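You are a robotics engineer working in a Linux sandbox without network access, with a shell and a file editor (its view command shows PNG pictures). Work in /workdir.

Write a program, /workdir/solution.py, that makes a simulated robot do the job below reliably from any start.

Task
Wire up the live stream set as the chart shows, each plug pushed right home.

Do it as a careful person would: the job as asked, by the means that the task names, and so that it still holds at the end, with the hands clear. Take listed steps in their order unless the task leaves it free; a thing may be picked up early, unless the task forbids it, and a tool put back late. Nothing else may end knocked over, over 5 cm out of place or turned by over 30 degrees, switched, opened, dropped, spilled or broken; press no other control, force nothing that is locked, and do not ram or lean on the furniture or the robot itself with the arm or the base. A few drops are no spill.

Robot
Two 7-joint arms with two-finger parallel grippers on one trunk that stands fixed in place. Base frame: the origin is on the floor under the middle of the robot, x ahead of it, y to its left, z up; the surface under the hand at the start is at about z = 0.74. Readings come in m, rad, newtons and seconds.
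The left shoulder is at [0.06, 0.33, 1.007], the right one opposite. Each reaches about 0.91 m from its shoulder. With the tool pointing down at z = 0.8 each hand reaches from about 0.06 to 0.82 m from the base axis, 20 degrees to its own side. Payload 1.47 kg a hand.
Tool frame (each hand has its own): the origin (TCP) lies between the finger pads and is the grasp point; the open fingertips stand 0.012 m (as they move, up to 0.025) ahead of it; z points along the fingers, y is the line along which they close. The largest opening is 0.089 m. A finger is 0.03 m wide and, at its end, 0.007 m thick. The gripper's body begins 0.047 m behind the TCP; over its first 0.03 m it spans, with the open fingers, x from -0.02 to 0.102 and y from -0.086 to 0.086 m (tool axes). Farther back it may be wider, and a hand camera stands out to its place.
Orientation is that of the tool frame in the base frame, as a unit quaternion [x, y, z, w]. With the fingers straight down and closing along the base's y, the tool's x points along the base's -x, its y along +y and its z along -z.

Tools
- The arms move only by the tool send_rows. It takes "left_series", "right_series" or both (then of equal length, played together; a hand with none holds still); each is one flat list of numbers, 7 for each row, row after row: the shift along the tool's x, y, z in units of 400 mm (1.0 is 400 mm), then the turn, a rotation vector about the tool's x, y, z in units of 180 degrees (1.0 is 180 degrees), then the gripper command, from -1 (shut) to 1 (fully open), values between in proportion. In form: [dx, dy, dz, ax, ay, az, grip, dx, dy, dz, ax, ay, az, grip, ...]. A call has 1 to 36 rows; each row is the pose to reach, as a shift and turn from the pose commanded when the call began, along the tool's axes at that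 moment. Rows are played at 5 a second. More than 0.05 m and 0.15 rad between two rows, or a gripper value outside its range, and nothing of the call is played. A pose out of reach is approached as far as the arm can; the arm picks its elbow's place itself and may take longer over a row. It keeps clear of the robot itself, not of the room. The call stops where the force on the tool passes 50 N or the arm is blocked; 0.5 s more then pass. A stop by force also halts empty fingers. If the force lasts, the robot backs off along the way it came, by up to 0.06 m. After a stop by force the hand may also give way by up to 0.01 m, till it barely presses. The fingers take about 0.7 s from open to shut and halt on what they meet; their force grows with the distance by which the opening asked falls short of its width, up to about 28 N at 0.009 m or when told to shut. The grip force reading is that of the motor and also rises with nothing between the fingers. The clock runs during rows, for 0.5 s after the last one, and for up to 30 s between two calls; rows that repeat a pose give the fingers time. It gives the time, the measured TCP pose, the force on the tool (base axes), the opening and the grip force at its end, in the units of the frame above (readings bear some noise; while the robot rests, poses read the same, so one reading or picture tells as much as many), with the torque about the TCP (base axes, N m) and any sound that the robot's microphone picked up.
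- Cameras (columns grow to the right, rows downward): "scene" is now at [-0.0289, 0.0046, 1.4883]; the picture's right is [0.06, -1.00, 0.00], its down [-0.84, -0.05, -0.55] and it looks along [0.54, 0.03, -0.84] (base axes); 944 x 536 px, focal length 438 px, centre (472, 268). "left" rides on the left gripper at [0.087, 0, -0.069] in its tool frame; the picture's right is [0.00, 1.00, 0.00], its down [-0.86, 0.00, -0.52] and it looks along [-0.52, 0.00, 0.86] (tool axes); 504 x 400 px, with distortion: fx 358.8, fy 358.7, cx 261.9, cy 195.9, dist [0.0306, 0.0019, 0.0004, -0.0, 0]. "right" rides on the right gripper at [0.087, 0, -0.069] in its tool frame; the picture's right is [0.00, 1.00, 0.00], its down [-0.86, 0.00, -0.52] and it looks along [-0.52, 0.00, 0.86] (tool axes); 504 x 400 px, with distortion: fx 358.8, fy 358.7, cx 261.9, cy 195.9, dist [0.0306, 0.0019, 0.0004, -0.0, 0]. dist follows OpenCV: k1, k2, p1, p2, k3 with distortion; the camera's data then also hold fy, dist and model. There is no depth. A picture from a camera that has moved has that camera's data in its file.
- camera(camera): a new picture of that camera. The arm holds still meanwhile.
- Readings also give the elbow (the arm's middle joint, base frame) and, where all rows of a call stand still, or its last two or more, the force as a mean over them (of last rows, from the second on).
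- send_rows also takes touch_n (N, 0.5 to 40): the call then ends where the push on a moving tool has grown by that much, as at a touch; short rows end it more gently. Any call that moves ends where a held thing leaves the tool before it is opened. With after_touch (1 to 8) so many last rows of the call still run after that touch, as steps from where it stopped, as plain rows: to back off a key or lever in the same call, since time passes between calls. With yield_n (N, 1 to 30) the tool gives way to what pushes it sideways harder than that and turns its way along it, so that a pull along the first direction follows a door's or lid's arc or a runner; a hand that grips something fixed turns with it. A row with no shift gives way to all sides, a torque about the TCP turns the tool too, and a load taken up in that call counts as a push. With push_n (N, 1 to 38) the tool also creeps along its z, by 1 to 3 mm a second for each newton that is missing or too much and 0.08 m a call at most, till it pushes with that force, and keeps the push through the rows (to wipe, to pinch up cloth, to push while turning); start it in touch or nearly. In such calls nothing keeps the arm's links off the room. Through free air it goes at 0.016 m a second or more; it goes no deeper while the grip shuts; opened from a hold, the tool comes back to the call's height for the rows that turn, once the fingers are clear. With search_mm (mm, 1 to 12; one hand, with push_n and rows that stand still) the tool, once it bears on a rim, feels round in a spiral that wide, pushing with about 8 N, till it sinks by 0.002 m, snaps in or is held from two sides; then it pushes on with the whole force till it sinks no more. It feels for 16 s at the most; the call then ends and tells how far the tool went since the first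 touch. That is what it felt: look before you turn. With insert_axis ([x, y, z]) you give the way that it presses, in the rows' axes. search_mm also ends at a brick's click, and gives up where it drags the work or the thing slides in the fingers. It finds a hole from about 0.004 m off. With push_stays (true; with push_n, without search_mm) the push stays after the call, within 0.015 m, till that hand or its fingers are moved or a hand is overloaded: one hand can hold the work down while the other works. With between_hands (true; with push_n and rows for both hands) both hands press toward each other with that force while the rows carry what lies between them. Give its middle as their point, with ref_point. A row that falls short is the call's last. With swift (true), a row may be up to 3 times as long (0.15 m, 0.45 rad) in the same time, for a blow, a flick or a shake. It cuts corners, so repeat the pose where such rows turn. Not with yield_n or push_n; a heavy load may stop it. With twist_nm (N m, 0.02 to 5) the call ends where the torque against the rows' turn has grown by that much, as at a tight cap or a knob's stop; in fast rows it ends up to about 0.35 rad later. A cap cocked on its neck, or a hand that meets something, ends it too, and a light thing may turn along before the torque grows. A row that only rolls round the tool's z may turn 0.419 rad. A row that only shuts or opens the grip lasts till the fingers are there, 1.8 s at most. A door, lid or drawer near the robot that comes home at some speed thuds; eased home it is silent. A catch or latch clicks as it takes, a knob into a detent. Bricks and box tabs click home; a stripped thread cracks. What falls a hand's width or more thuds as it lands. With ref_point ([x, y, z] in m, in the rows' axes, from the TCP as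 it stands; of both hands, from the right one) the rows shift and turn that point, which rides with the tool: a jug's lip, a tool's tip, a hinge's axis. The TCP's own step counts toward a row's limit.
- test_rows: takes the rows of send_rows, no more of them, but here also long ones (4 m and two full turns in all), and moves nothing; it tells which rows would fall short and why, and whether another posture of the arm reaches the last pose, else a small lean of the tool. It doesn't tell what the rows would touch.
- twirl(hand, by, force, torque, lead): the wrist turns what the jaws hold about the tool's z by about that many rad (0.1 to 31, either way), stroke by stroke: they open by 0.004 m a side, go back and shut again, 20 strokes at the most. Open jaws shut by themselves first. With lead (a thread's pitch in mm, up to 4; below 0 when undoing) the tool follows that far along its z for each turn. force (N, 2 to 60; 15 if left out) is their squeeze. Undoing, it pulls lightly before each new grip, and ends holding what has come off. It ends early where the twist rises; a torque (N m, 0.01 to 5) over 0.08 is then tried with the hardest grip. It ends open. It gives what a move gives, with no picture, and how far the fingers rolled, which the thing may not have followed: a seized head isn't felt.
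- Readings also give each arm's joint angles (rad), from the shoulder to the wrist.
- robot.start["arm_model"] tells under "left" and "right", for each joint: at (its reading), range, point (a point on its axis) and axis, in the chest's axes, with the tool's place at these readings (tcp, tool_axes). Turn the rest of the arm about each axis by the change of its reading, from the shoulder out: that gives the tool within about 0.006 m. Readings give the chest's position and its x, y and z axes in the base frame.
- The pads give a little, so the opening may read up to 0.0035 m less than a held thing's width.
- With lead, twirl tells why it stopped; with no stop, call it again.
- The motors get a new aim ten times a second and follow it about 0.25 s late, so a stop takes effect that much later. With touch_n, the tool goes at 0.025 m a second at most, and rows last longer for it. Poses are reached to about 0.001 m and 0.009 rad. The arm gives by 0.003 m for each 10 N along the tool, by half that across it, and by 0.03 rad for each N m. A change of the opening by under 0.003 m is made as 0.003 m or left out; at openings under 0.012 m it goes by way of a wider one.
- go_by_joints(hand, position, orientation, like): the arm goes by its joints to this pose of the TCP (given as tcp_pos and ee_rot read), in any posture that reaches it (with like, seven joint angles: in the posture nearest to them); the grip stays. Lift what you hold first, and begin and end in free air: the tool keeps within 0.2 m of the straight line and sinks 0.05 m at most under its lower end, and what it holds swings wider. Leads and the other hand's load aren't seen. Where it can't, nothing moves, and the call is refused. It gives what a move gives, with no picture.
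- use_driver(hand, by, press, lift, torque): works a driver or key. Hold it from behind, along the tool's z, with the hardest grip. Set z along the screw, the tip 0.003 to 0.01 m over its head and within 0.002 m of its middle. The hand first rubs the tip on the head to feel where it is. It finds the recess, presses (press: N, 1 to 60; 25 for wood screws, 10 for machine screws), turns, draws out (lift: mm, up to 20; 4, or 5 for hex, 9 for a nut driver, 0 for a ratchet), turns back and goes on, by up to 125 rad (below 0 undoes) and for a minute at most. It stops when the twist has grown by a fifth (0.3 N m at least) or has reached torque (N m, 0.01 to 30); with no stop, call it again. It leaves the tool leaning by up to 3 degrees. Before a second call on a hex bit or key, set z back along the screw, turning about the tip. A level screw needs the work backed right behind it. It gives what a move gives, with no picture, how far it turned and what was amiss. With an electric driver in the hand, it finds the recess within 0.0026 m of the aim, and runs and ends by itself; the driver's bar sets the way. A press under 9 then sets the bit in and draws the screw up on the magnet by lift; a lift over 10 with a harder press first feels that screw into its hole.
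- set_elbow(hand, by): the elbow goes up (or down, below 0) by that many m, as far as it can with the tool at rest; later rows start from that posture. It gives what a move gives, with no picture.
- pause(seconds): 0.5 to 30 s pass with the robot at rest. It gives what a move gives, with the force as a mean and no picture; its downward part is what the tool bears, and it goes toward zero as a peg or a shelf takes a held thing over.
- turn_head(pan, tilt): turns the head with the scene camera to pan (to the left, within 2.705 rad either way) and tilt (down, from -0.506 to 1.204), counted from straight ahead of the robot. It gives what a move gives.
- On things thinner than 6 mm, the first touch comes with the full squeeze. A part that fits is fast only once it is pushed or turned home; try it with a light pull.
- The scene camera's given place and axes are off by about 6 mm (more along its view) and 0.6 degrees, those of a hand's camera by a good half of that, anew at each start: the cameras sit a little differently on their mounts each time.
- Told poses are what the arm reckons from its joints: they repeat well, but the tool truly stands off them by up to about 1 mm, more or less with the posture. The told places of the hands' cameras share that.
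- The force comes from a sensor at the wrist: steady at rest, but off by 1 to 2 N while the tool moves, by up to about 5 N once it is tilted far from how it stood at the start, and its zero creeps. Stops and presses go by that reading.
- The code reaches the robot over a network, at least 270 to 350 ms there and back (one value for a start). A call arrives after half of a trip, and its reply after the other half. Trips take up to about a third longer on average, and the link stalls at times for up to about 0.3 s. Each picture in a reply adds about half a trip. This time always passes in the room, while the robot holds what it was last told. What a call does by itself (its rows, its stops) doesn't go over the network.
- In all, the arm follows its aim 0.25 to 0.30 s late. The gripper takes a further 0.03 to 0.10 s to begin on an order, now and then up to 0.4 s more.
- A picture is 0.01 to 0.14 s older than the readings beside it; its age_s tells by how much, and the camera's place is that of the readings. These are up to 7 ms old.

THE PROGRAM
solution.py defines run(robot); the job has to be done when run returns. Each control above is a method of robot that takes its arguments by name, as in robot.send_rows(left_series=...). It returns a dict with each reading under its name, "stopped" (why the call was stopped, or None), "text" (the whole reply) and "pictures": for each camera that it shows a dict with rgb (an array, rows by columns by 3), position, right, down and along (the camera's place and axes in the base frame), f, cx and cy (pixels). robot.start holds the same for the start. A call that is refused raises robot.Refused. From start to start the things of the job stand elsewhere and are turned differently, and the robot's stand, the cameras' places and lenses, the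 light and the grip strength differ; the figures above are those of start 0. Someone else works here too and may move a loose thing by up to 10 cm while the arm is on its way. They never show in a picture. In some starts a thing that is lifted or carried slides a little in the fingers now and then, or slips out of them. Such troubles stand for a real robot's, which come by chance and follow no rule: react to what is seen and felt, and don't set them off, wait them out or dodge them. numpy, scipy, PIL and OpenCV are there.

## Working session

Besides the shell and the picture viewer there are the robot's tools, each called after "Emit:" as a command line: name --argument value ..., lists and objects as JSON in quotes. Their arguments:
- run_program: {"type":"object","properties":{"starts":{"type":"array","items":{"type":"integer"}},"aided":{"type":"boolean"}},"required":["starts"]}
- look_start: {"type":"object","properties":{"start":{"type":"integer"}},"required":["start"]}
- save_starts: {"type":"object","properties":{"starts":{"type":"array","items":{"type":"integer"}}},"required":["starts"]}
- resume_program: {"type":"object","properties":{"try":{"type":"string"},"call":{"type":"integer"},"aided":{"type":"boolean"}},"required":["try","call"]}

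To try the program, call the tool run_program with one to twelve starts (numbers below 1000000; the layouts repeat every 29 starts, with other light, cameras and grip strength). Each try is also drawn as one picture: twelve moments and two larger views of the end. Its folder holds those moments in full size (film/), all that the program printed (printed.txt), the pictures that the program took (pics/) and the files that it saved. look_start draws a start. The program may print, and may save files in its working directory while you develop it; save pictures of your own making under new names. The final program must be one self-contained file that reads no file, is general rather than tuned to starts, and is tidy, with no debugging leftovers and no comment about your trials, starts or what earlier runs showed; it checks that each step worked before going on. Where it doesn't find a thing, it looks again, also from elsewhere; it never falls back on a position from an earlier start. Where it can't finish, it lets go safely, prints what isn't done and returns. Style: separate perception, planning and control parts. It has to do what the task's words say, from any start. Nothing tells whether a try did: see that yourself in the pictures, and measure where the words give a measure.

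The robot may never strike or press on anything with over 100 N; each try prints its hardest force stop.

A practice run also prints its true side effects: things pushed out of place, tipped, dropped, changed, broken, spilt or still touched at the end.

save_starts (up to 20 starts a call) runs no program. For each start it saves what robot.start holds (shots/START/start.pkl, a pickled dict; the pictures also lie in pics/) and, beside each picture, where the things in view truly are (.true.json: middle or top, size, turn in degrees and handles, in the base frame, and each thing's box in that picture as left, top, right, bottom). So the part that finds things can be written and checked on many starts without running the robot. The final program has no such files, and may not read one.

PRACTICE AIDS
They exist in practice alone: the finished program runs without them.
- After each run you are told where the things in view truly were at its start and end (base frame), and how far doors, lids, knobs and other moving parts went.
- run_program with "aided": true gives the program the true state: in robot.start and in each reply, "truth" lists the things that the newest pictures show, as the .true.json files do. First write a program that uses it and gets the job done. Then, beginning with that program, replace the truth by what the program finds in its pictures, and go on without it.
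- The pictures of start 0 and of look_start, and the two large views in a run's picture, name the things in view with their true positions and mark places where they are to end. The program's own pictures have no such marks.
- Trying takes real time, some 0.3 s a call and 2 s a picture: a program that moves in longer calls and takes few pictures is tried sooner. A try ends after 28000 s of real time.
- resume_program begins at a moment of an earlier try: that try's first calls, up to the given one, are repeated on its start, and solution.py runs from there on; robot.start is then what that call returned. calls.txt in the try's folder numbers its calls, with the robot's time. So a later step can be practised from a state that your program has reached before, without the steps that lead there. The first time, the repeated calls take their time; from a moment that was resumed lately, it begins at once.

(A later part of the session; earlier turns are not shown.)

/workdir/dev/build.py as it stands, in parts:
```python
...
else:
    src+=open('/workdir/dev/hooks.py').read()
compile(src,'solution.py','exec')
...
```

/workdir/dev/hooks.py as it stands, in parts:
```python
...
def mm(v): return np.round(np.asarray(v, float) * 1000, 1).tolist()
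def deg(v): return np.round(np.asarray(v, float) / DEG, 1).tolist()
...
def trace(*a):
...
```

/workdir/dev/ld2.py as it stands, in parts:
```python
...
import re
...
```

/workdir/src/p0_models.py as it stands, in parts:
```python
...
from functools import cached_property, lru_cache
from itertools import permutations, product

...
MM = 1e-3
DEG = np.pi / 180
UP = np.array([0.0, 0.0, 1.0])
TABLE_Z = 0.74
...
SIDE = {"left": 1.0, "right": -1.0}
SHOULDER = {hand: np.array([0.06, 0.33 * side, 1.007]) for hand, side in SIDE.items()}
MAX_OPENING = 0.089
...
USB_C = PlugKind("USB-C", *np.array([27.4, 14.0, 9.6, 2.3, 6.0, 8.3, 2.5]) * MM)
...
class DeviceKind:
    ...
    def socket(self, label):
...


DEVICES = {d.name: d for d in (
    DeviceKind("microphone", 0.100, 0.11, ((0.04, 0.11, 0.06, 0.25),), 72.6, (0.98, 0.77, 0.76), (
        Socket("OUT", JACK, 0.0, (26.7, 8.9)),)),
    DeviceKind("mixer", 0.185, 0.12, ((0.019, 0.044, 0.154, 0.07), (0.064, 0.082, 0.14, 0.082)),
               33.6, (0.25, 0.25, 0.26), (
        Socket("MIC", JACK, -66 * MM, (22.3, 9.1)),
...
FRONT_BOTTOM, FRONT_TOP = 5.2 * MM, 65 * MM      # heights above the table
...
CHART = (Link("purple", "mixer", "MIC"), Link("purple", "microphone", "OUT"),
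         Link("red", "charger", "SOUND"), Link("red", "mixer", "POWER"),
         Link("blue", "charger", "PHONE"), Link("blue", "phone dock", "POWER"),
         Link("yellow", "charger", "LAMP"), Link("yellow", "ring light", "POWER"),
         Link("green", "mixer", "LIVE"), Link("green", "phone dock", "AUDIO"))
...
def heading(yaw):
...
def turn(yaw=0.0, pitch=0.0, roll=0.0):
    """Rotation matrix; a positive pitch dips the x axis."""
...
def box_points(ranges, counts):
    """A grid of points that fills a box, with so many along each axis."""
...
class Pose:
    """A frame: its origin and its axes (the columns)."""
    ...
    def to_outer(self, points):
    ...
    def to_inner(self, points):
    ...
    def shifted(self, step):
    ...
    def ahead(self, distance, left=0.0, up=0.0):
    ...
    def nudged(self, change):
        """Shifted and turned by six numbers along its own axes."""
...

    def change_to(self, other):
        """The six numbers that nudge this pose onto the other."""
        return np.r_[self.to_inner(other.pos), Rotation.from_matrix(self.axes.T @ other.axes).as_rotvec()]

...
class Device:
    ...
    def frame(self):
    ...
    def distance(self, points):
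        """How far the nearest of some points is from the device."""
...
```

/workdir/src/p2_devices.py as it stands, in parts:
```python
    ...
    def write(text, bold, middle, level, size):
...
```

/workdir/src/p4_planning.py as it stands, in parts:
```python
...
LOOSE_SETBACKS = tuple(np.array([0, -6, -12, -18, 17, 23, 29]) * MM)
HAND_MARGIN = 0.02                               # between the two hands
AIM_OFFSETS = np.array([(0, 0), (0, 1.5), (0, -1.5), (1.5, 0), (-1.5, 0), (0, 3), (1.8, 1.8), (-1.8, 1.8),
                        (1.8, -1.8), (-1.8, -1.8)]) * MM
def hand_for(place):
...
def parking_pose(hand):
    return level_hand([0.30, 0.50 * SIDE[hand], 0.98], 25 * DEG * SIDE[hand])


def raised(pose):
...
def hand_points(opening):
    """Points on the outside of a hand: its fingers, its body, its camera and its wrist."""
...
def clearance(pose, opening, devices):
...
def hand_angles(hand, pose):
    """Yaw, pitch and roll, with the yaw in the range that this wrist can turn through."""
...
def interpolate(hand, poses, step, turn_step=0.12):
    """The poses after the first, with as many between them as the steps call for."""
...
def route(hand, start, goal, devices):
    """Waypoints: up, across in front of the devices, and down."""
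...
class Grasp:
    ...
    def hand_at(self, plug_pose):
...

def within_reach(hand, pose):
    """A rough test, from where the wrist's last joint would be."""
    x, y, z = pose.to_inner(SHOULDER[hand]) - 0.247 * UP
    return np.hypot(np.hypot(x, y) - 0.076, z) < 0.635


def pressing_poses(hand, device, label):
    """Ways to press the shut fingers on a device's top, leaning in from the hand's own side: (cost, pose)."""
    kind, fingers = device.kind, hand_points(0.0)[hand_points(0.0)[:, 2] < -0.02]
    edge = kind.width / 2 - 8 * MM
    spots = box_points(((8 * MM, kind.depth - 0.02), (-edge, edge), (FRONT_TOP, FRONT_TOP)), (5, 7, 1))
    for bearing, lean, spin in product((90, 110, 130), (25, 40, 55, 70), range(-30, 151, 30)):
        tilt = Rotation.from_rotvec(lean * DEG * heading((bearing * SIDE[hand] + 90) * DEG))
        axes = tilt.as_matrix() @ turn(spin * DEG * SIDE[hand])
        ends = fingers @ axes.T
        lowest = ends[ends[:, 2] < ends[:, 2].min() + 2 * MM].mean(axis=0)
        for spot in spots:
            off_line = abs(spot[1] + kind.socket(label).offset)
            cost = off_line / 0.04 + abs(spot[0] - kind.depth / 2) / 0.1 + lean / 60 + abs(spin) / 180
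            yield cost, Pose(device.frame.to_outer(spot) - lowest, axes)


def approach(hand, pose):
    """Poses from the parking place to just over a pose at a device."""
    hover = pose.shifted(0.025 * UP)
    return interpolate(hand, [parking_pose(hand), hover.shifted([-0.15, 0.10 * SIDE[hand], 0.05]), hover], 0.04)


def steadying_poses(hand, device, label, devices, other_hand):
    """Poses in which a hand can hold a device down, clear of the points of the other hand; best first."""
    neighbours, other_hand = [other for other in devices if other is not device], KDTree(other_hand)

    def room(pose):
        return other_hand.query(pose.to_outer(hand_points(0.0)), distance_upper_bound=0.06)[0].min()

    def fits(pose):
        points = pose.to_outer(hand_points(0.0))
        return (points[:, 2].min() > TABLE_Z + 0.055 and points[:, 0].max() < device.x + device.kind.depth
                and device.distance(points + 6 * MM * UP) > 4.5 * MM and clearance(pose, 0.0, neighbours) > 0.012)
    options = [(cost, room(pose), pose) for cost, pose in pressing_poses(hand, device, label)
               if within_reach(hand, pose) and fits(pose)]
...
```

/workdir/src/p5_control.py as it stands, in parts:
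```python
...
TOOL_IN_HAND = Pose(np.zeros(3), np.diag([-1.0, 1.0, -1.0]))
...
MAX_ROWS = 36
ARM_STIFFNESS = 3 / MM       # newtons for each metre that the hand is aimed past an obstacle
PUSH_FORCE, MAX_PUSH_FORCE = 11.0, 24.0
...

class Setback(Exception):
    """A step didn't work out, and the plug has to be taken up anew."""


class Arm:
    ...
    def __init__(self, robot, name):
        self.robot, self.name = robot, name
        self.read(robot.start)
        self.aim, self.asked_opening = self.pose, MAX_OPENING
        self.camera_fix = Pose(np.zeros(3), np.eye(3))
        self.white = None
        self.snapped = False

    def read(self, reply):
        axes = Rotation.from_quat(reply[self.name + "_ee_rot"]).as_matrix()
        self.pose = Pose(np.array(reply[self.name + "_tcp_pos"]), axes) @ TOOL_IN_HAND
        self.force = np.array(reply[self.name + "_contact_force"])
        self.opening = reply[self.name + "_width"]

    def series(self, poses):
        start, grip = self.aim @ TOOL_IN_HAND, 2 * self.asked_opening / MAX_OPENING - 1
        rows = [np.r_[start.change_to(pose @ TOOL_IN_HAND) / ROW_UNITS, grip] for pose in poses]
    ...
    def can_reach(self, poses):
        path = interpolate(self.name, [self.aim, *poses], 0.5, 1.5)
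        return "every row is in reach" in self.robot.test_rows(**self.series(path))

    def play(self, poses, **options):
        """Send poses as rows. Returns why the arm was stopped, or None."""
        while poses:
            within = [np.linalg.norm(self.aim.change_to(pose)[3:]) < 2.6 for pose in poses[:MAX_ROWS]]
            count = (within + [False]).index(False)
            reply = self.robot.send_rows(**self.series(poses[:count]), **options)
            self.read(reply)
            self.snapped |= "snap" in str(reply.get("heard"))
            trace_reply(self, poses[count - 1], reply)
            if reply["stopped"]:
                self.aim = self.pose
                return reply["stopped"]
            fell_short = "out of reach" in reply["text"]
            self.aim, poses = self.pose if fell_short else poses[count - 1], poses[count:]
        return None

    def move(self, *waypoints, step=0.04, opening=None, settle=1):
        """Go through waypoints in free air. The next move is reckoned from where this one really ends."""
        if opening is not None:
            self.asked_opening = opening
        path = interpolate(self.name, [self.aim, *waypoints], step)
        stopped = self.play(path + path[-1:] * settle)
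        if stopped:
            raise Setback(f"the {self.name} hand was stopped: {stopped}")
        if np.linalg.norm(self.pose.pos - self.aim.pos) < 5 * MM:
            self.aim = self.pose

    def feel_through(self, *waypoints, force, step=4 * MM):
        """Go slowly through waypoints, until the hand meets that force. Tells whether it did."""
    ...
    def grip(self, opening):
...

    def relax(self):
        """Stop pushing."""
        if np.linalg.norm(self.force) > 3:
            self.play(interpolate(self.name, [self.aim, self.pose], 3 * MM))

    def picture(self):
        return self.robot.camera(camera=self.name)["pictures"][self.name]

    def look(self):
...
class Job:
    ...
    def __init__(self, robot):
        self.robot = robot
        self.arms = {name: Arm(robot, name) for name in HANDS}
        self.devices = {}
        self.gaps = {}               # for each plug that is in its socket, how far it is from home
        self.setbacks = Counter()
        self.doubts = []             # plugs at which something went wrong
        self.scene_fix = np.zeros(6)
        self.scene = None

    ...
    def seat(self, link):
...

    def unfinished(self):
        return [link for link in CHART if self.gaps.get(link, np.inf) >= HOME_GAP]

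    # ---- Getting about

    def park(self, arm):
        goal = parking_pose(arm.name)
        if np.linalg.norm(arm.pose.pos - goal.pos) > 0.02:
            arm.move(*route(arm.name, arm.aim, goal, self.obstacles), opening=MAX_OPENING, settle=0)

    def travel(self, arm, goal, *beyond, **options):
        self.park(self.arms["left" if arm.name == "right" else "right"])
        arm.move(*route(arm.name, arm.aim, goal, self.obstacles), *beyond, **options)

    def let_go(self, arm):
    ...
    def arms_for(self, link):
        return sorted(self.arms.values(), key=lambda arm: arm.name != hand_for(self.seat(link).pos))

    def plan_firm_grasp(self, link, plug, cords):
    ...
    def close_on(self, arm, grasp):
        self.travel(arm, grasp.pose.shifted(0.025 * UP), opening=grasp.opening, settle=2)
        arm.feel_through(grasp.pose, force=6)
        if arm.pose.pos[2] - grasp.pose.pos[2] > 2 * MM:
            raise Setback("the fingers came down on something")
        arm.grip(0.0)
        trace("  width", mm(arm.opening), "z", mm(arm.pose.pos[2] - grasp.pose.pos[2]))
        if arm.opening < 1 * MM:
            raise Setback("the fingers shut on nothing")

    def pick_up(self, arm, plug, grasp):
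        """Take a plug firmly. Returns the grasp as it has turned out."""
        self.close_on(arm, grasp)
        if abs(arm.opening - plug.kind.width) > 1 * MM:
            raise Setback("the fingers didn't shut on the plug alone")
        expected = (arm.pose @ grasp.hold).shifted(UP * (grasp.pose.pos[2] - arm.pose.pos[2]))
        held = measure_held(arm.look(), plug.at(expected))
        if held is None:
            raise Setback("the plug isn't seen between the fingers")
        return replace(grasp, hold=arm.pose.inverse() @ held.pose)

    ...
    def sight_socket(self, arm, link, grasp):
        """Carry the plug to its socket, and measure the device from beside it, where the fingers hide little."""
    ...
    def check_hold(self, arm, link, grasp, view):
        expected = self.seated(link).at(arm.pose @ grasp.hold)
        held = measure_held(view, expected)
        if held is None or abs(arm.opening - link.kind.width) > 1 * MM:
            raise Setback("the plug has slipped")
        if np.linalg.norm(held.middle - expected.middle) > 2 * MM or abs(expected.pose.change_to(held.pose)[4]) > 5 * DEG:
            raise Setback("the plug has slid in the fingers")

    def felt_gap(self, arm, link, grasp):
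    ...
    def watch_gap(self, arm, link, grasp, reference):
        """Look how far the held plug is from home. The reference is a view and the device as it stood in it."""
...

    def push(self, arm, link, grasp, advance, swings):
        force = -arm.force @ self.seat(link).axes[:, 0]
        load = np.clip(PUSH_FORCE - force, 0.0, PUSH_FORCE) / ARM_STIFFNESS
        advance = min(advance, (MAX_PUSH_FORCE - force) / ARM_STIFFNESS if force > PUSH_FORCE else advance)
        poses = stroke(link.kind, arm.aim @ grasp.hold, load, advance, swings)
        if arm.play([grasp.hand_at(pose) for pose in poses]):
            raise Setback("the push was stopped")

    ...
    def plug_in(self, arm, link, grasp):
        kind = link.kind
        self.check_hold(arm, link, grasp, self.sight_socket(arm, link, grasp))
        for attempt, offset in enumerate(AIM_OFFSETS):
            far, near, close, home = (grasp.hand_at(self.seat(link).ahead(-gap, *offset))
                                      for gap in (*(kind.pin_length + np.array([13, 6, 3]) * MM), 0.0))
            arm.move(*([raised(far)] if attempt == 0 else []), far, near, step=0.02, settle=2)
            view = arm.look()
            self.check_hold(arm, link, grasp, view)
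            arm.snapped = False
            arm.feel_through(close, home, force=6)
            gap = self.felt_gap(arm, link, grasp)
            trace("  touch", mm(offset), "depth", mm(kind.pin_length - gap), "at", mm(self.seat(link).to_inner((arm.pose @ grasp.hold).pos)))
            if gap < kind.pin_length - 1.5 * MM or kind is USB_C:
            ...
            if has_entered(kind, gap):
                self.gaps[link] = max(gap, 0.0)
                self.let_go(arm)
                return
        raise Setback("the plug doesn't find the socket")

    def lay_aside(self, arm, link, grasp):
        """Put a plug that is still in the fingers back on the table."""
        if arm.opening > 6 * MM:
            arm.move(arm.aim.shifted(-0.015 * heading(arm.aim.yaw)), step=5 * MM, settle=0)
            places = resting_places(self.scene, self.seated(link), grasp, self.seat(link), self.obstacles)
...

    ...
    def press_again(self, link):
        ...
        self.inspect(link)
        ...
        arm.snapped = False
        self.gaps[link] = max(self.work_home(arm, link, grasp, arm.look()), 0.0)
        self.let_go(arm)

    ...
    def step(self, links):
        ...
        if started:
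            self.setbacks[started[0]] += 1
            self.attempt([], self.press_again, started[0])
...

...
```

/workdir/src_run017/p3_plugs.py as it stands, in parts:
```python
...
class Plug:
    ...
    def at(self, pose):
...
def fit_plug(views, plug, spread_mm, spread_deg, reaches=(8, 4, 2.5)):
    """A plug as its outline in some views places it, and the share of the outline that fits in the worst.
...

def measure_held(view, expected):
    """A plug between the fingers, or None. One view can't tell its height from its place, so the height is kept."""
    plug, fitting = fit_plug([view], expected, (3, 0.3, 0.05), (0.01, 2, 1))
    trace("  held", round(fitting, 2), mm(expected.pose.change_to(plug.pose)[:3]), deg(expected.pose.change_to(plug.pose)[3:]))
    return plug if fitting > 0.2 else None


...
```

Emit:
run_program --starts '[0]'

```text
start 0: the program ran to its end; ended at 184 s after 56 calls; force stops 0; side effects: none; picture: runs/019_start0/film.png
truly, at the start (base frame, m): purple lead middle [0.385, 0.347, 0.743]; purple plug middle [0.523, 0.345, 0.747], turned -114.0 degrees; purple plug middle [0.479, 0.246, 0.747], turned -114.0 degrees; red lead middle [0.406, 0.059, 0.743]; red plug middle [0.497, 0.149, 0.745], turned -70.0 degrees; red plug middle [0.533, 0.047, 0.745], turned -70.0 degrees; green lead middle [0.324, 0.01, 0.743]; green plug middle [0.433, 0.083, 0.746], turned -80.0 degrees; green plug middle [0.451, -0.024, 0.746], turned -81.0 degrees; blue lead middle [0.291, -0.108, 0.741]; blue plug middle [0.414, -0.072, 0.745], turned -99.0 degrees; blue plug middle [0.398, -0.178, 0.745], turned -99.0 degrees; yellow lead middle [0.326, -0.357, 0.743]; yellow plug middle [0.446, -0.309, 0.746], turned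 -93.0 degrees; yellow plug middle [0.44, -0.417, 0.746], turned -93.0 degrees; phone dock middle [0.645, -0.233, 0.844], turned -97.0 degrees
truly, at the end (base frame, m): purple lead middle [0.385, 0.347, 0.743]; purple plug middle [0.523, 0.345, 0.747], turned -114.0 degrees; purple plug middle [0.479, 0.246, 0.747], turned -114.0 degrees; red lead middle [0.406, 0.059, 0.743]; red plug middle [0.497, 0.149, 0.745], turned -70.0 degrees; red plug middle [0.533, 0.047, 0.745], turned -70.0 degrees; green lead middle [0.324, 0.01, 0.743]; green plug middle [0.433, 0.083, 0.746], turned -80.0 degrees; green plug middle [0.451, -0.024, 0.746], turned -81.0 degrees; blue lead middle [0.291, -0.108, 0.741]; blue plug middle [0.414, -0.072, 0.745], turned -99.0 degrees; blue plug middle [0.398, -0.178, 0.745], turned -99.0 degrees; yellow lead middle [0.326, -0.357, 0.743]; yellow plug middle [0.446, -0.309, 0.746], turned -93.0 degrees; yellow plug middle [0.44, -0.417, 0.746], turned -93.0 degrees; ring light middle [0.655, -0.395, 0.929], turned -90.0 degrees
```

```bash
cd /workdir && sed -E 's/err.*w [0-9.]+//' runs/019_start0/log.txt | cut -c5-260
```

```text
  . l 1.9 [379.5, 300.3, 979.5] [-0.0, 0.1, -0.1]  J [0.8, -0.7, -0.6, 2.5, -0.4, 1.3, -2.7] 
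  . r 3.5 [379.3, -299.5, 979.5] [-0.1, -0.1, 0.1]  J [1.2, -0.9, -0.8, 2.4, -0.6, 1.4, -2.5] 
  . l 6.0 [400.8, 300.3, 830.6] [0.0, 0.0, 0.0]  J [0.9, -0.3, -0.9, 2.7, -0.3, 0.7, -2.8] 
  . r 8.4 [401.0, -301.3, 830.5] [-0.1, 0.0, 0.0]  J [1.3, -0.6, -1.3, 2.6, -0.8, 0.9, -2.5] 
  . l 11.1 [299.8, 499.8, 980.8] [25.1, 0.0, 0.0]  J [0.4, -0.9, -0.7, 2.5, -0.6, 1.4, -2.8] 
  . r 13.7 [300.5, -500.1, 980.7] [-25.0, 0.2, -0.2]  J [0.6, -1.1, -0.8, 2.5, -0.7, 1.6, -2.6] 
eq
  . l 17.3 [499.8, 199.4, 858.9] [-0.1, -0.1, 0.3]  J [1.0, 0.2, -0.8, 2.2, 0.1, 0.8, -3.0] 
  . l 20.5 [500.1, 400.0, 859.5] [-0.2, -0.2, -0.1]  J [-1.4, 0.2, 1.3, 2.3, -0.3, 0.8, -3.1] 
  . l 23.2 [299.6, 499.7, 980.8] [25.0, -0.0, 0.1]  J [-2.6, 1.1, 2.3, 2.5, -0.7, 1.5, -2.6] 
eq
  . l 27.4 [501.8, 49.8, 860.9] [0.1, 0.5, 0.0]  J [-1.8, -0.5, 2.3, 2.0, 0.4, 0.9, -2.9] 
  . l 29.7 [500.0, 200.7, 859.2] [0.2, -0.1, -0.1]  J [-1.8, -0.2, 2.1, 2.2, 0.3, 0.8, -3.1] 
  . l 31.7 [497.8, 299.5, 859.4] [0.3, -0.2, 0.2] : joint 3, 7 at its end (1 is at the shoulder); short by 0.034 m and 0.017 rad)')]
  . l 34.9 [299.9, 498.9, 979.8] [25.1, 0.0, -0.1]  J [-2.6, 1.0, 2.3, 2.5, -0.7, 1.5, -2.7] 
eq
  . l 37.5 [420.5, 400.4, 860.6] [-0.1, -0.1, 0.5]  J [-2.0, 0.7, 1.8, 2.5, -0.8, 1.0, -2.7] 
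  . l 40.7 [500.5, 100.6, 860.2] [0.2, 0.2, -0.3]  J [-0.6, 0.6, 1.2, 2.1, -0.7, 1.0, -2.2] 
  . l 43.0 [499.3, -49.9, 860.2] [-0.2, 0.0, 0.0]  J [-0.1, 0.8, 1.0, 1.7, -0.7, 1.1, -2.0] 
  . l 47.5 [298.7, 499.1, 980.9] [25.1, -0.1, 0.1]  J [-2.4, 1.2, 2.3, 2.5, -0.8, 1.7, -2.5] 
  . l 49.6 [300.2, 500.2, 979.9] [25.1, -0.1, 0.1]  J [-2.4, 1.2, 2.3, 2.5, -0.8, 1.7, -2.5] 
oints 25
  . l 54.2 [299.9, 499.8, 979.9] [25.1, -0.1, -0.0]  J [0.2, -0.8, -0.6, 2.5, -0.5, 1.3, -2.9] 
  . l 58.5 [498.8, 50.0, 859.5] [0.0, 0.2, 0.1]  J [0.8, 0.3, -0.2, 2.0, 0.1, 0.9, -2.6] 
  . l 60.7 [500.2, 200.4, 860.5] [0.0, -0.1, -0.1]  J [0.6, 0.1, -0.3, 2.2, 0.0, 0.8, -2.9] 
  . l 63.8 [500.7, 399.5, 859.5] [0.0, -0.1, -0.1]  J [-1.4, 0.2, 1.3, 2.3, -0.3, 0.8, -3.1] 
  . l 67.7 [499.2, -50.6, 858.9] [0.0, 0.2, 0.1]  J [-0.0, 0.7, 0.9, 1.7, -0.6, 1.1, -2.0] 
  . l 72.6 [299.8, 500.6, 979.2] [24.8, 0.0, -0.1]  J [-2.5, 1.2, 2.3, 2.5, -0.8, 1.6, -2.5] 
  . l 75.8 [300.8, 500.0, 980.1] [70.0, 0.0, 0.0]  J [-2.6, 1.0, 2.3, 2.5, -0.7, 1.5, -1.8] 
oints 70
  . l 80.1 [300.4, 500.1, 979.6] [70.0, 0.0, -0.3]  J [-0.1, -0.7, -0.4, 2.6, -0.3, 1.3, -2.2] 
  . l 84.4 [498.3, 49.3, 858.8] [-0.2, 0.2, 0.2]  J [0.6, 0.3, -0.0, 2.0, 0.0, 0.9, -2.6] 
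  . l 86.6 [499.6, 200.8, 859.1] [0.3, 0.0, 0.0]  J [0.4, 0.1, -0.1, 2.2, 0.0, 0.8, -2.9] 
  . l 89.8 [501.0, 399.9, 860.3] [-0.1, -0.1, 0.0]  J [-1.4, 0.2, 1.3, 2.3, -0.3, 0.8, -3.1] 
  . l 93.6 [499.4, -50.2, 860.5] [-0.1, -0.1, 0.1]  J [-0.0, 0.7, 0.9, 1.7, -0.6, 1.1, -2.0] 
  . l 98.6 [300.0, 500.7, 978.7] [70.0, 0.4, 0.0]  J [-1.0, -0.7, 0.3, 2.6, 0.2, 1.2, -2.7] 
eq
  . r 102.2 [499.6, -198.7, 860.0] [0.1, -0.1, -0.0]  J [2.2, -0.4, -1.8, 2.2, -0.5, 0.9, -2.5] 
  . r 104.8 [500.1, -400.3, 860.5] [0.1, -0.1, -0.0]  J [1.6, -0.5, -1.7, 2.3, -0.6, 0.9, -2.8] 
  . r 107.5 [299.7, -499.6, 980.2] [-24.7, -0.2, -0.2]  J [0.5, -1.0, -0.8, 2.5, -0.7, 1.5, -2.7] 
eq
  . r 111.7 [502.5, -50.5, 860.6] [-0.5, 0.3, 0.3]  J [1.2, 0.4, -0.7, 2.0, 0.3, 0.9, -2.8] 
  . r 114.0 [500.0, -200.6, 860.5] [0.1, -0.2, -0.1]  J [1.2, 0.2, -0.9, 2.2, 0.2, 0.8, -3.0] 
  . r 117.2 [500.5, -400.3, 860.9] [0.1, -0.2, -0.1]  J [-1.4, 0.2, 1.3, 2.3, -0.3, 0.8, -3.1] 
  . r 119.8 [299.9, -498.9, 980.0] [-24.8, 0.1, -0.0]  J [-2.6, 1.1, 2.3, 2.5, -0.7, 1.5, -2.6] 
eq
  . r 122.4 [420.7, -400.3, 860.0] [-0.6, 0.2, -0.2]  J [-2.0, 0.7, 1.8, 2.5, -0.8, 1.0, -2.7] 
  . r 125.7 [498.1, -100.5, 860.9] [0.3, -0.1, 0.3]  J [-0.6, 0.6, 1.2, 2.1, -0.7, 1.0, -2.2] 
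  . r 127.9 [500.4, 50.4, 860.6] [0.2, 0.2, -0.2]  J [-0.1, 0.8, 1.0, 1.7, -0.7, 1.1, -2.0] 
  . r 132.4 [296.7, -499.5, 977.7] [-25.4, -0.1, 0.4]  J [-2.4, 1.3, 2.3, 2.5, -0.8, 1.7, -2.5] 
  . r 134.4 [300.3, -499.4, 980.1] [-24.8, -0.2, -0.1]  J [-2.4, 1.2, 2.3, 2.5, -0.8, 1.7, -2.5] 
oints 25
  . r 140.0 [300.1, -499.9, 980.0] [-25.0, -0.0, -0.2]  J [0.2, -0.8, -0.6, 2.5, -0.5, 1.3, -2.9] 
  . r 144.2 [500.2, -49.7, 861.8] [-0.1, 0.0, 0.1]  J [0.8, 0.3, -0.2, 2.0, 0.1, 0.9, -2.6] 
  . r 146.4 [499.8, -199.8, 859.9] [-0.2, 0.0, 0.2]  J [0.6, 0.1, -0.3, 2.2, 0.1, 0.8, -2.9] 
  . r 149.6 [502.0, -400.8, 860.9] [0.2, 0.0, 0.0]  J [-1.4, 0.2, 1.3, 2.3, -0.3, 0.8, -3.1] 
  . r 153.4 [499.3, 50.4, 858.2] [0.2, 0.0, -0.1]  J [-0.0, 0.7, 0.9, 1.7, -0.6, 1.1, -2.0] 
  . r 158.3 [298.2, -499.2, 980.5] [-25.1, -0.1, -0.1]  J [-2.5, 1.2, 2.3, 2.5, -0.8, 1.7, -2.5] 
  . r 161.5 [300.2, -500.0, 979.7] [-70.0, 0.2, -0.1]  J [-2.6, 1.0, 2.3, 2.5, -0.7, 1.5, -1.8] 
oints 70
  . r 166.0 [300.0, -500.2, 980.5] [-69.8, -0.1, -0.1]  J [-0.1, -0.7, -0.4, 2.5, -0.3, 1.3, -2.2] 
  . r 170.2 [501.6, -50.3, 860.8] [-0.2, 0.0, 0.2]  J [0.6, 0.3, -0.0, 2.0, 0.0, 0.9, -2.6] 
  . r 172.4 [499.9, -200.4, 860.3] [-0.2, -0.1, 0.1]  J [0.4, 0.1, -0.1, 2.2, 0.0, 0.8, -2.9] 
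  . r 175.6 [501.3, -399.9, 860.9] [0.2, 0.0, -0.1]  J [-1.4, 0.2, 1.3, 2.3, -0.3, 0.8, -3.1] 
  . r 179.4 [499.8, 50.2, 858.5] [0.2, 0.0, -0.2]  J [-0.0, 0.7, 0.9, 1.7, -0.6, 1.1, -2.0] 
  . r 184.3 [297.9, -499.5, 979.0] [-70.2, -0.1, 0.1]  J [-1.0, -0.7, 0.3, 2.6, 0.2, 1.2, -2.7] 
```

```bash
cd /workdir/dev && python3 vg.py 17 4:175 4:179 4:183 4:195
```

```text
(no output)
```

View /workdir/v/a.png

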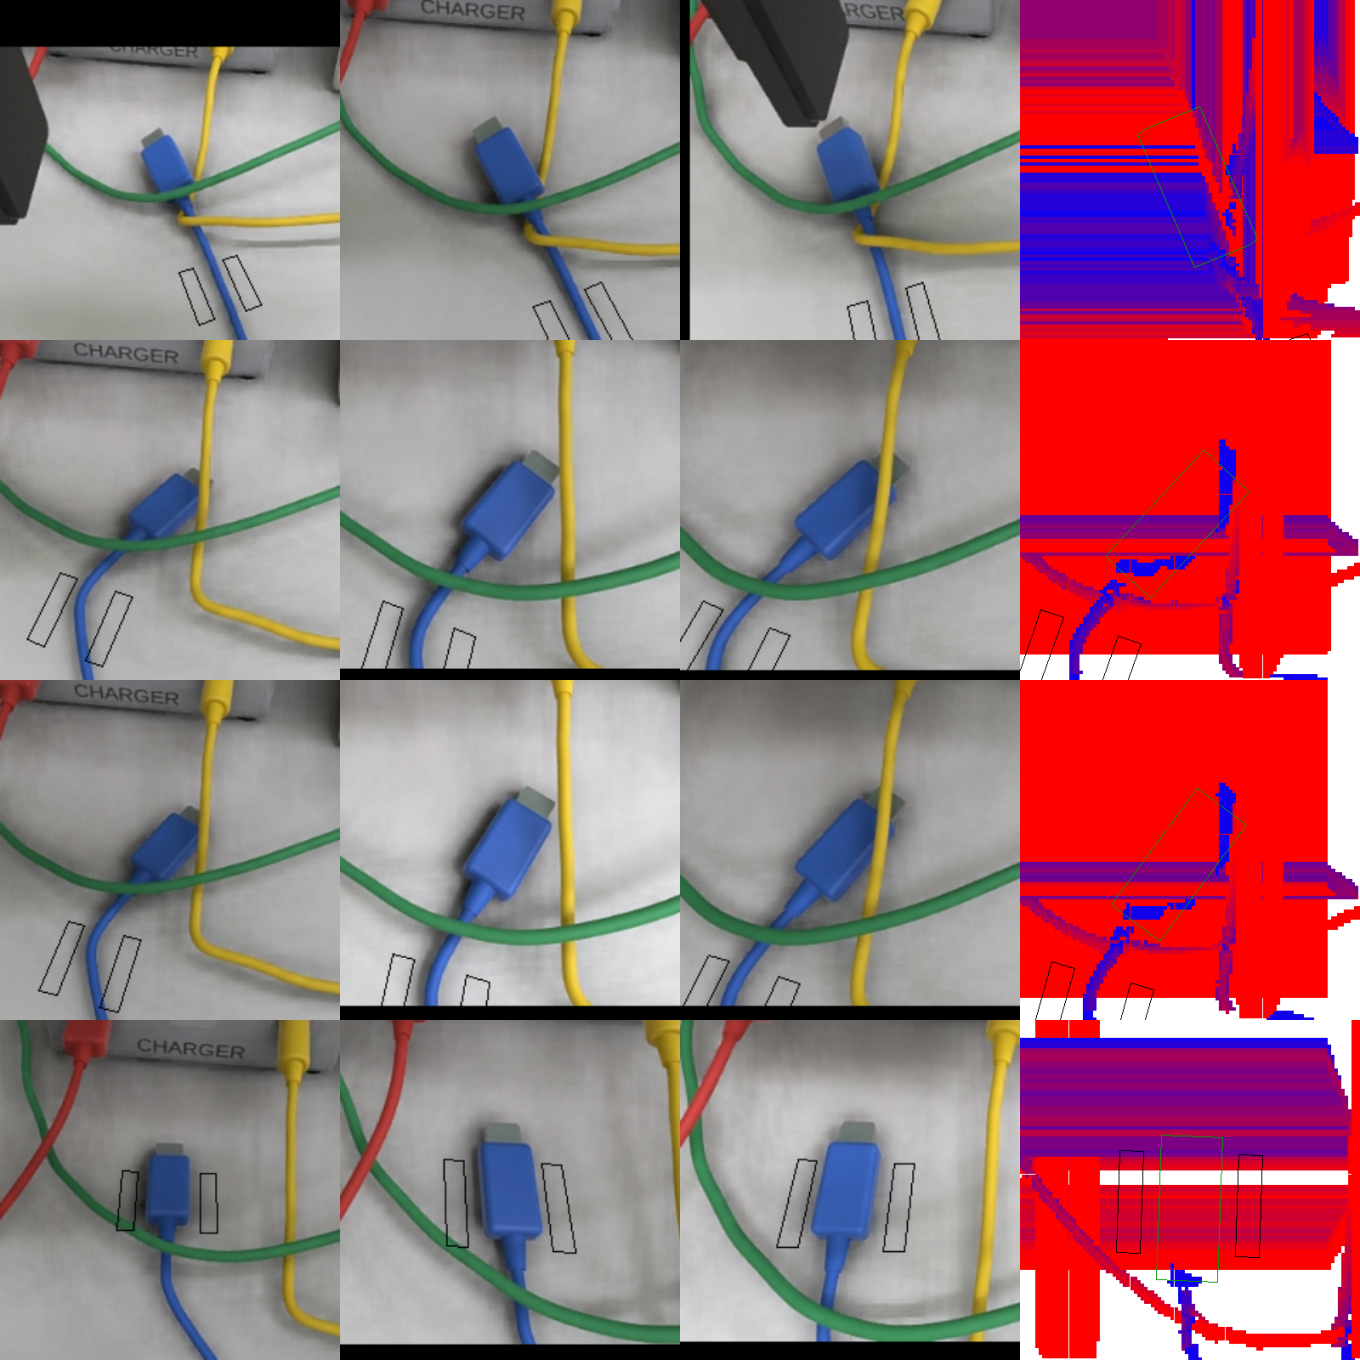

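```bash
cd /workdir && python3 - <<'E'
def sub(path, old, new):
    s=open(path).read(); assert s.count(old)==1,(path,old,s.count(old)); open(path,'w').write(s.replace(old,new))
def between(path, a, b, new):
    s=open(path).read(); i=s.index(a); j=s.index(b,i) if b else len(s); open(path,'w').write(s[:i]+new+s[j:])
sub('src/p0_models.py','from itertools import permutations, product','from itertools import islice, permutations, product')
sub('src/p0_models.py','''    def change_to(self, other):''','''    def rolled(self, angle):
        return self.nudged([0.0, 0.0, 0.0, angle, 0.0, 0.0])

    def change_to(self, other):''')
p='src/p3_plugs.py'
between(p,'def measure_held(','    trace("  held"','''def measure_held(view, expected, pitch_spread_deg):
    """A plug between the fingers, or None. One view can't tell its height from its place, so the height is kept."""
    plug, fitting = fit_plug([view], expected, (3, 0.3, 0.05), (0.01, pitch_spread_deg, 1))
''')
p='src/p4_planning.py'
sub(p,'''HAND_MARGIN = 0.02                               # between the two hands''','''HAND_MARGIN = 6 * MM                             # the least room between the two hands''')
sub(p,'25 * DEG * SIDE[hand])','65 * DEG * SIDE[hand])')
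between(p,'def within_reach(',None,'''def within_reach(hand, pose):
    """A rough test, from where the wrist's last joint would be."""
    x, y, z = pose.to_inner(SHOULDER[hand]) - 0.247 * UP
    return np.hypot(np.hypot(x, y) - 0.076, z) < 0.635


def pressing_poses(hand, device, label):
    """Ways to set the shut fingers on a device's top, leaning in from the hand's own side: (cost, pose).

    The nearer they are to the line on which the plug is pushed, the less the device can swing round.
    """
    kind, fingers = device.kind, hand_points(0.0)[hand_points(0.0)[:, 2] < -0.02]
    edge = kind.width / 2 - 8 * MM
    spots = box_points(((8 * MM, kind.depth - 0.02), (-edge, edge), (FRONT_TOP, FRONT_TOP)), (5, 7, 1))
    for bearing, lean, spin in product((90, 110, 130), (25, 40, 55, 70), range(0, 151, 30)):
        tilt = Rotation.from_rotvec(lean * DEG * heading((bearing * SIDE[hand] + 90) * DEG))
        axes = tilt.as_matrix() @ turn(spin * DEG * SIDE[hand])
        ends = fingers @ axes.T
        lowest = ends[ends[:, 2] < ends[:, 2].min() + 2 * MM].mean(axis=0)
        for spot in spots:
            off_line = abs(spot[1] + kind.socket(label).offset)
            cost = off_line / 0.04 + abs(spot[0] - kind.depth / 2) / 0.06 + lean / 60 + spin / 180
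            yield cost, Pose(device.frame.to_outer(spot) - lowest, axes)


def approach(hand, pose):
    """The way from the parking place to a pose on a device: the start, a place before it, and one just over it."""
    hover = pose.shifted(0.02 * UP)
    return [parking_pose(hand), hover.shifted([-0.10, 0.07 * SIDE[hand], 0.04]), hover]


def steadying_poses(hand, device, label, devices, other_hand):
    """Poses in which a hand can hold a device down, clear of the points of the other hand; best first."""
    neighbours, other_hand = [other for other in devices if other is not device], KDTree(other_hand)

    def room(pose):
        return other_hand.query(pose.to_outer(hand_points(0.0)), distance_upper_bound=0.05)[0].min()

    def fits(pose):
        points = pose.to_outer(hand_points(0.0))
        return (points[:, 2].min() > TABLE_Z + 0.055 and points[:, 0].max() < device.x + device.kind.depth
                and device.distance(points + 6 * MM * UP) > 4.5 * MM and clearance(pose, 0.0, neighbours) > 0.012)
    options = [(cost + max(0.03 - room(pose), 0.0) / (6 * MM), pose)
               for cost, pose in pressing_poses(hand, device, label) if within_reach(hand, pose) and fits(pose)]
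    offered = []
    for _, pose in sorted(options, key=lambda option: option[0]):
        if room(pose) > HAND_MARGIN and not any(pose.axes is axes for axes in offered):
            path = interpolate(hand, approach(hand, pose), 0.02)
            if all(room(step) > HAND_MARGIN and clearance(step, 0.0, devices) > 8 * MM for step in path):
                offered.append(pose.axes)
                yield pose


def arm_give(hand, place):
    """How far an arm gives for each newton, as a matrix: most in the direction in which it swings sideways."""
    reach = place - SHOULDER[hand]
    axes = turn(np.arctan2(reach[1], reach[0]))
    return axes @ np.diag([0.42, 0.85, 0.3]) @ axes.T * MM


@dataclass(frozen=True)
class Effort:
    """How a plug is pushed."""
    forces: tuple            # the next one is used after each stroke that gains little
    rocking: float           # as a share of the full swing
    creep: float             # how far the device may give way


GENTLE = Effort((9.0, 11.0), 1.0, 2 * MM)
STEADIED = Effort((14.0, 18.0, 22.0, 26.0, 26.0), 0.5, 5 * MM)
UNSTEADIED = Effort((9.0, 11.0, 11.0, 13.0), 1.0, 12 * MM)


def stroke(kind, start, load, advance, swings, rocking):
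    """Poses of a plug that is pushed on while it is rocked, which eases it in before its device slides away.

    The push builds up at once by the load (a shift), and goes on evenly by the advance.
    """
    swing = rocking * np.array([0.195, 0.0, 0.0] if kind.is_round else [0.0, 0.06, 0.0])
    pivot, rows = 3.5 * MM, 8 * swings
    return [start.shifted(load * min(row / 3, 1.0)).ahead(pivot + advance * row / rows)
            .nudged(np.r_[0.0, 0.0, 0.0, swing * np.sin(row * np.pi / 4)]).ahead(-pivot)
            for row in range(1, rows + 1)]


def rocked_poses(kind, plug_pose, rocking=1.0):
    """The farthest poses that pushing a plug home calls for."""
    return stroke(kind, plug_pose.ahead(8 * MM), 0.0, 0.0, 1, rocking)[1::4]


def has_entered(kind, gap):
    return gap < kind.pin_length - 1.5 * MM


def stays_in(kind, gap):
    return gap < kind.pin_length - 4.5 * MM
''')
p='src/p5_control.py'
between(p,'ARM_STIFFNESS =','\n\nclass Setback','''REST_POSTURE = (-0.1, -0.7, -0.4, 2.55, -0.3, 1.3, -2.2)     # joint angles at the parking place
STEADYING_FORCE = 28.0
HOME_GAP = 0.7 * MM          # a plug that is seen nearer than this is home
LOOSENED_GAP = 2.2 * MM      # one that was felt to be home counts as home up to this
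MAX_SETBACKS = 10            # for one plug
''')
sub(p,'''        self.robot, self.name = robot, name
        self.read(robot.start)
        self.aim, self.asked_opening = self.pose, MAX_OPENING
        self.camera_fix = Pose(np.zeros(3), np.eye(3))
        self.white = None
        self.snapped = False
''','''        self.robot, self.name = robot, name
        self.snapped = False         # whether a plug was heard to snap home
        self.read(robot.start)
        self.aim, self.asked_opening, self.free_force = self.pose, MAX_OPENING, self.force
        self.camera_fix = Pose(np.zeros(3), np.eye(3))
        self.white = None

    @property
    def load(self):
        """The force with which the hand pushes."""
        return self.free_force - self.force

    def listen(self, reply):
        self.snapped |= "snap" in str(reply.get("heard"))
''')
sub(p,'''        self.opening = reply[self.name + "_width"]
''','''        self.opening = reply[self.name + "_width"]
        self.joints = np.array(reply[self.name + "_joint angles"])
        self.listen(reply)
''')
sub(p,'''        return "every row is in reach" in self.robot.test_rows(**self.series(path))
''','''        verdict = self.robot.test_rows(**self.series(path))
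        trace("      test", self.name, mm(poses[-1].pos), deg(hand_angles(self.name, poses[-1])), verdict["text"][:200])
        return "every row is in reach" in verdict
''')
sub(p,'''            self.snapped |= "snap" in str(reply.get("heard"))
            trace_reply''','''            trace_reply''')
sub(p,'''        if np.linalg.norm(self.pose.pos - self.aim.pos) < 5 * MM:
            self.aim = self.pose
''','''        self.aim, self.free_force = self.pose, self.force

    def mend_posture(self):
        """At the parking place: unwind the shoulder, if it has come round to where its joints end."""
        if abs(self.joints - REST_POSTURE)[[0, 2]].max() > 1.0:
            tool = self.aim @ TOOL_IN_HAND
            self.read(self.robot.go_by_joints(hand=self.name, position=tool.pos.tolist(), like=list(REST_POSTURE),
                                              orientation=Rotation.from_matrix(tool.axes).as_quat().tolist()))
            self.aim = self.pose
            trace("      mended", self.name, mm(self.pose.pos), self.joints)
''')
sub(p,'''    def relax(self):
        """Stop pushing."""
        if np.linalg.norm(self.force) > 3:
''','''    def shift_for(self, force):
        """The change of aim that makes the hand push with this force on what it touches."""
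        return arm_give(self.name, self.pose.pos) @ (force - self.load)

    def press(self, force):
        """Build up a force on what the hand touches. Tells whether that bears it."""
        start = self.pose.pos
        for _ in range(10):
            shift = self.shift_for(force)
            shift *= min(6 * MM / np.linalg.norm(shift), 1.0)
            if self.play(interpolate(self.name, [self.aim, self.aim.shifted(shift)], 2 * MM)):
                return False
            if np.linalg.norm(self.pose.pos - start) > 8 * MM:
                return False
            if np.linalg.norm(force - self.load) < 3:
                break
        return True

    def relax(self):
        """Stop pushing."""
        if np.linalg.norm(self.load) > 3:
''')
sub(p,'''        return self.robot.camera(camera=self.name)["pictures"][self.name]
''','''        reply = self.robot.camera(camera=self.name)
        self.listen(reply)
        return reply["pictures"][self.name]
''')
sub(p,'''        self.setbacks = Counter()
''','''        self.felt_home = set()       # the links whose plugs have snapped in, or have stood the hardest push
        self.setbacks = Counter()
''')
sub(p,'''    def unfinished(self):
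        return [link for link in CHART if self.gaps.get(link, np.inf) >= HOME_GAP]
''','''    def unfinished(self):
        return [link for link in CHART if link not in self.felt_home and self.gaps.get(link, np.inf) >= HOME_GAP]

    def other(self, arm):
        return next(other for other in self.arms.values() if other is not arm)
''')
sub(p,'''            arm.move(*route(arm.name, arm.aim, goal, self.obstacles), opening=MAX_OPENING, settle=0)
''','''            arm.move(*route(arm.name, arm.aim, goal, self.obstacles), opening=MAX_OPENING, settle=0)
            arm.mend_posture()
''')
sub(p,'''self.park(self.arms["left" if arm.name == "right" else "right"])''','self.park(self.other(arm))')
sub(p,'''        return sorted(self.arms.values(), key=lambda arm: arm.name != hand_for(self.seat(link).pos))
''','''        """Both arms, the better for this socket first. A flat plug's hand has to leave the other room on the device."""
        outward = 0.0 if link.kind.is_round else -2 * DEVICES[link.device].socket(link.label).offset
        first = self.arms[hand_for(self.seat(link).ahead(0.0, outward).pos)]
        return first, self.other(first)
''')
sub(p,'''        arm.feel_through(grasp.pose, force=6)
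        if arm.pose''','''        if np.linalg.norm((arm.pose.pos - grasp.pose.pos)[:2]) > 5 * MM:
            raise Setback("the hand doesn't get there")
        arm.feel_through(grasp.pose, force=6)
        if arm.pose''')
sub(p,'measure_held(arm.look(), plug.at(expected))','measure_held(arm.look(), plug.at(expected), 0.3)')
sub(p,'''        held = measure_held(view, expected)
''','''        held = measure_held(view, expected, 2.0)
''')
sub(p,'''        if np.linalg.norm(held.middle - expected.middle) > 2 * MM or abs(expected.pose.change_to(held.pose)[4]) > 5 * DEG:
''','''        slid, tipped = np.linalg.norm(held.middle - expected.middle), expected.pose.change_to(held.pose)[4]
        if slid > 3 * MM or abs(tipped) > 7 * DEG:
''')
between(p,'    def push(self','    def lay_aside(','''    def push(self, arm, link, grasp, force, advance, swings, rocking):
        load = arm.shift_for(force * self.seat(link).axes[:, 0])
        poses = stroke(link.kind, arm.aim @ grasp.hold, load, advance, swings, rocking)
        if arm.play([grasp.hand_at(pose) for pose in poses]):
            raise Setback("the push was stopped")

    def work_in(self, arm, link, grasp, reference, effort, gap):
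        """Rock and push the held plug on till it snaps home, sticks or its device gives way. Returns the gap left."""
        start, level = self.seat(link).pos, 0
        progress = 4 * MM if link.kind.is_round and effort is GENTLE else 1 * MM
        for _ in range(10):
            advance = np.clip(progress, 0.0, max(gap, 0.0)) + 0.8 * MM
            self.push(arm, link, grasp, effort.forces[level], advance, 3, effort.rocking)
            if arm.snapped:
                self.push(arm, link, grasp, min(np.linalg.norm(arm.load), effort.forces[0]), 0.8 * MM, 1, effort.rocking)
            before, gap = gap, self.watch_gap(arm, link, grasp, reference)
            progress = before - gap
            level += progress < 0.5 * MM
            crept = np.linalg.norm(self.seat(link).pos - start)
            if arm.snapped or level == len(effort.forces) or crept > effort.creep or gap < -4 * MM:
                break
        if arm.snapped or (effort is STEADIED and level == len(effort.forces) and gap < 1.5 * MM):
            self.felt_home.add(link)
        return gap

    def plan_steadying(self, arm, link, grasp, gap):
        """How far to roll the held plug away from the other hand, and where that can hold the device down; or None."""
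        helper, device = self.other(arm), self.devices[link.device]
        for roll in np.array((0.45, 0.25, 0.0) if link.kind.is_round else (0.0,)) * SIDE[helper.name]:
            home = self.seat(link).rolled(roll)
            poses = [grasp.hand_at(pose) for pose in (home.ahead(-gap), *rocked_poses(link.kind, home, STEADIED.rocking))]
            if arm.can_reach(poses):
                taken = np.vstack([pose.to_outer(hand_points(link.kind.width)) for pose in poses])
                for pose in islice(steadying_poses(helper.name, device, link.label, self.obstacles, taken), 20):
                    path = interpolate(helper.name, approach(helper.name, pose), 0.08, 0.25)
                    if helper.can_reach([*path, pose.shifted(-0.015 * UP)]):
                        trace_hold(link, helper, device, roll, pose, taken)
                        return roll, pose
        return None

    def steady(self, helper, pose):
        """Set a hand's shut fingers on a device and press it onto the table. Tells whether that worked."""
        _, ready, hover = approach(helper.name, pose)
        helper.move(ready, opening=0.0, settle=2)
        if helper.feel_through(hover, force=8, step=0.02) or np.linalg.norm(helper.pose.pos - hover.pos) > 4 * MM:
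            return False
        helper.free_force = helper.force
        touched = helper.feel_through(pose.shifted(-8 * MM * UP), force=4)
        trace("  steady touch", touched, mm(helper.pose.pos - pose.pos))
        return abs(helper.pose.pos[2] - pose.pos[2]) < 6 * MM and helper.press(-STEADYING_FORCE * UP)

    def leave_device(self, helper, pose):
        parking, ready, _ = approach(helper.name, pose)
        helper.relax()
        helper.move(helper.aim.shifted(0.02 * UP), step=0.01, settle=0)
        helper.move(ready, parking, settle=0)
        helper.grip(MAX_OPENING)
        helper.mend_posture()

    def work_home(self, arm, link, grasp, earlier):
        """Push the held plug home, if need be while the other hand holds its device. Returns the gap that is left."""
        reference = earlier, self.devices[link.device]
        gap = self.work_in(arm, link, grasp, reference, GENTLE, self.felt_gap(arm, link, grasp))
        if link in self.felt_home or not has_entered(link.kind, gap):
            return gap
        arm.relax()
        plan = self.plan_steadying(arm, link, grasp, gap)
        if plan is not None:
            (roll, pose), helper, plug = plan, self.other(arm), arm.aim @ grasp.hold
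            arm.play([grasp.hand_at(plug.rolled(angle)) for angle in np.linspace(0.0, roll, 6)])
            try:
                if self.steady(helper, pose):
                    return self.work_in(arm, link, grasp, reference, STEADIED, gap)
            finally:
                arm.relax()
                self.leave_device(helper, pose)
                arm.play([grasp.hand_at((arm.aim @ grasp.hold).rolled(-angle)) for angle in np.linspace(0.0, roll, 6)])
        return self.work_in(arm, link, grasp, reference, UNSTEADIED, gap)

    def plug_in(self, arm, link, grasp):
        kind, sighted = link.kind, None
        for offset in AIM_OFFSETS:
            way = []
            if sighted is None or np.linalg.norm(self.seat(link).pos - sighted) > 2 * MM:
                self.check_hold(arm, link, grasp, self.sight_socket(arm, link, grasp))
                sighted = self.seat(link).pos
                way.append(raised(grasp.hand_at(self.seat(link).ahead(-kind.pin_length - 13 * MM))))
            far, near, close, home = (grasp.hand_at(self.seat(link).ahead(-gap, *offset))
                                      for gap in (*(kind.pin_length + np.array([13, 6, 3]) * MM), 0.0))
            arm.move(*way, far, near, step=0.02, settle=2)
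            view = arm.look()
            self.check_hold(arm, link, grasp, view)
            arm.snapped = False
            arm.feel_through(close, home, force=6)
            gap = self.felt_gap(arm, link, grasp)
            trace("  touch", mm(offset), "depth", mm(kind.pin_length - gap), "at", mm(self.seat(link).to_inner((arm.pose @ grasp.hold).pos)))
            if has_entered(kind, gap) or kind is USB_C:
                gap = self.work_home(arm, link, grasp, view)
            if link in self.felt_home or stays_in(kind, gap):
                self.gaps[link] = 0.0 if link in self.felt_home else max(gap, HOME_GAP)
                self.let_go(arm)
                return
            arm.move(far, step=5 * MM, settle=0)
        raise Setback("the plug doesn't find the socket")

''')
sub(p,'''                self.gaps[link] = max(gap, 0.0)
                return
        if device is None:
            raise Setback("the socket can't be seen")
        del self.gaps[link]
''','''                self.gaps[link] = max(gap, 0.0)
                if gap > LOOSENED_GAP:
                    self.felt_home.discard(link)
                return
        if device is None:
            raise Setback("the socket can't be seen")
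        del self.gaps[link]
        self.felt_home.discard(link)
''')
sub(p,'''        self.gaps[link] = max(self.work_home(arm, link, grasp, arm.look()), 0.0)
''','''        self.gaps[link] = max(self.work_home(arm, link, grasp, arm.look()), HOME_GAP)
''')
sub(p,'self.setbacks[started[0]] += 1','self.setbacks[started[0]] += 3')
open('dev/hooks.py','a').write('''def trace_hold(link, helper, device, roll, pose, taken):
    hp = pose.to_outer(hand_points(0.0)); f = hp[hand_points(0.0)[:, 2] < 0]
    trace('  hold', link, helper.name, 'roll', round(roll, 2), 'spot', mm(device.frame.to_inner(f[f[:, 2].argmin()])[:2]), 'z', np.round(pose.axes[:, 2], 2), 'cam', np.round(-pose.axes[:, 0], 2), 'room', mm(KDTree(taken).query(hp)[0].min()))
''')
E
python3 dev/build.py
```

```text
1951 lines
```

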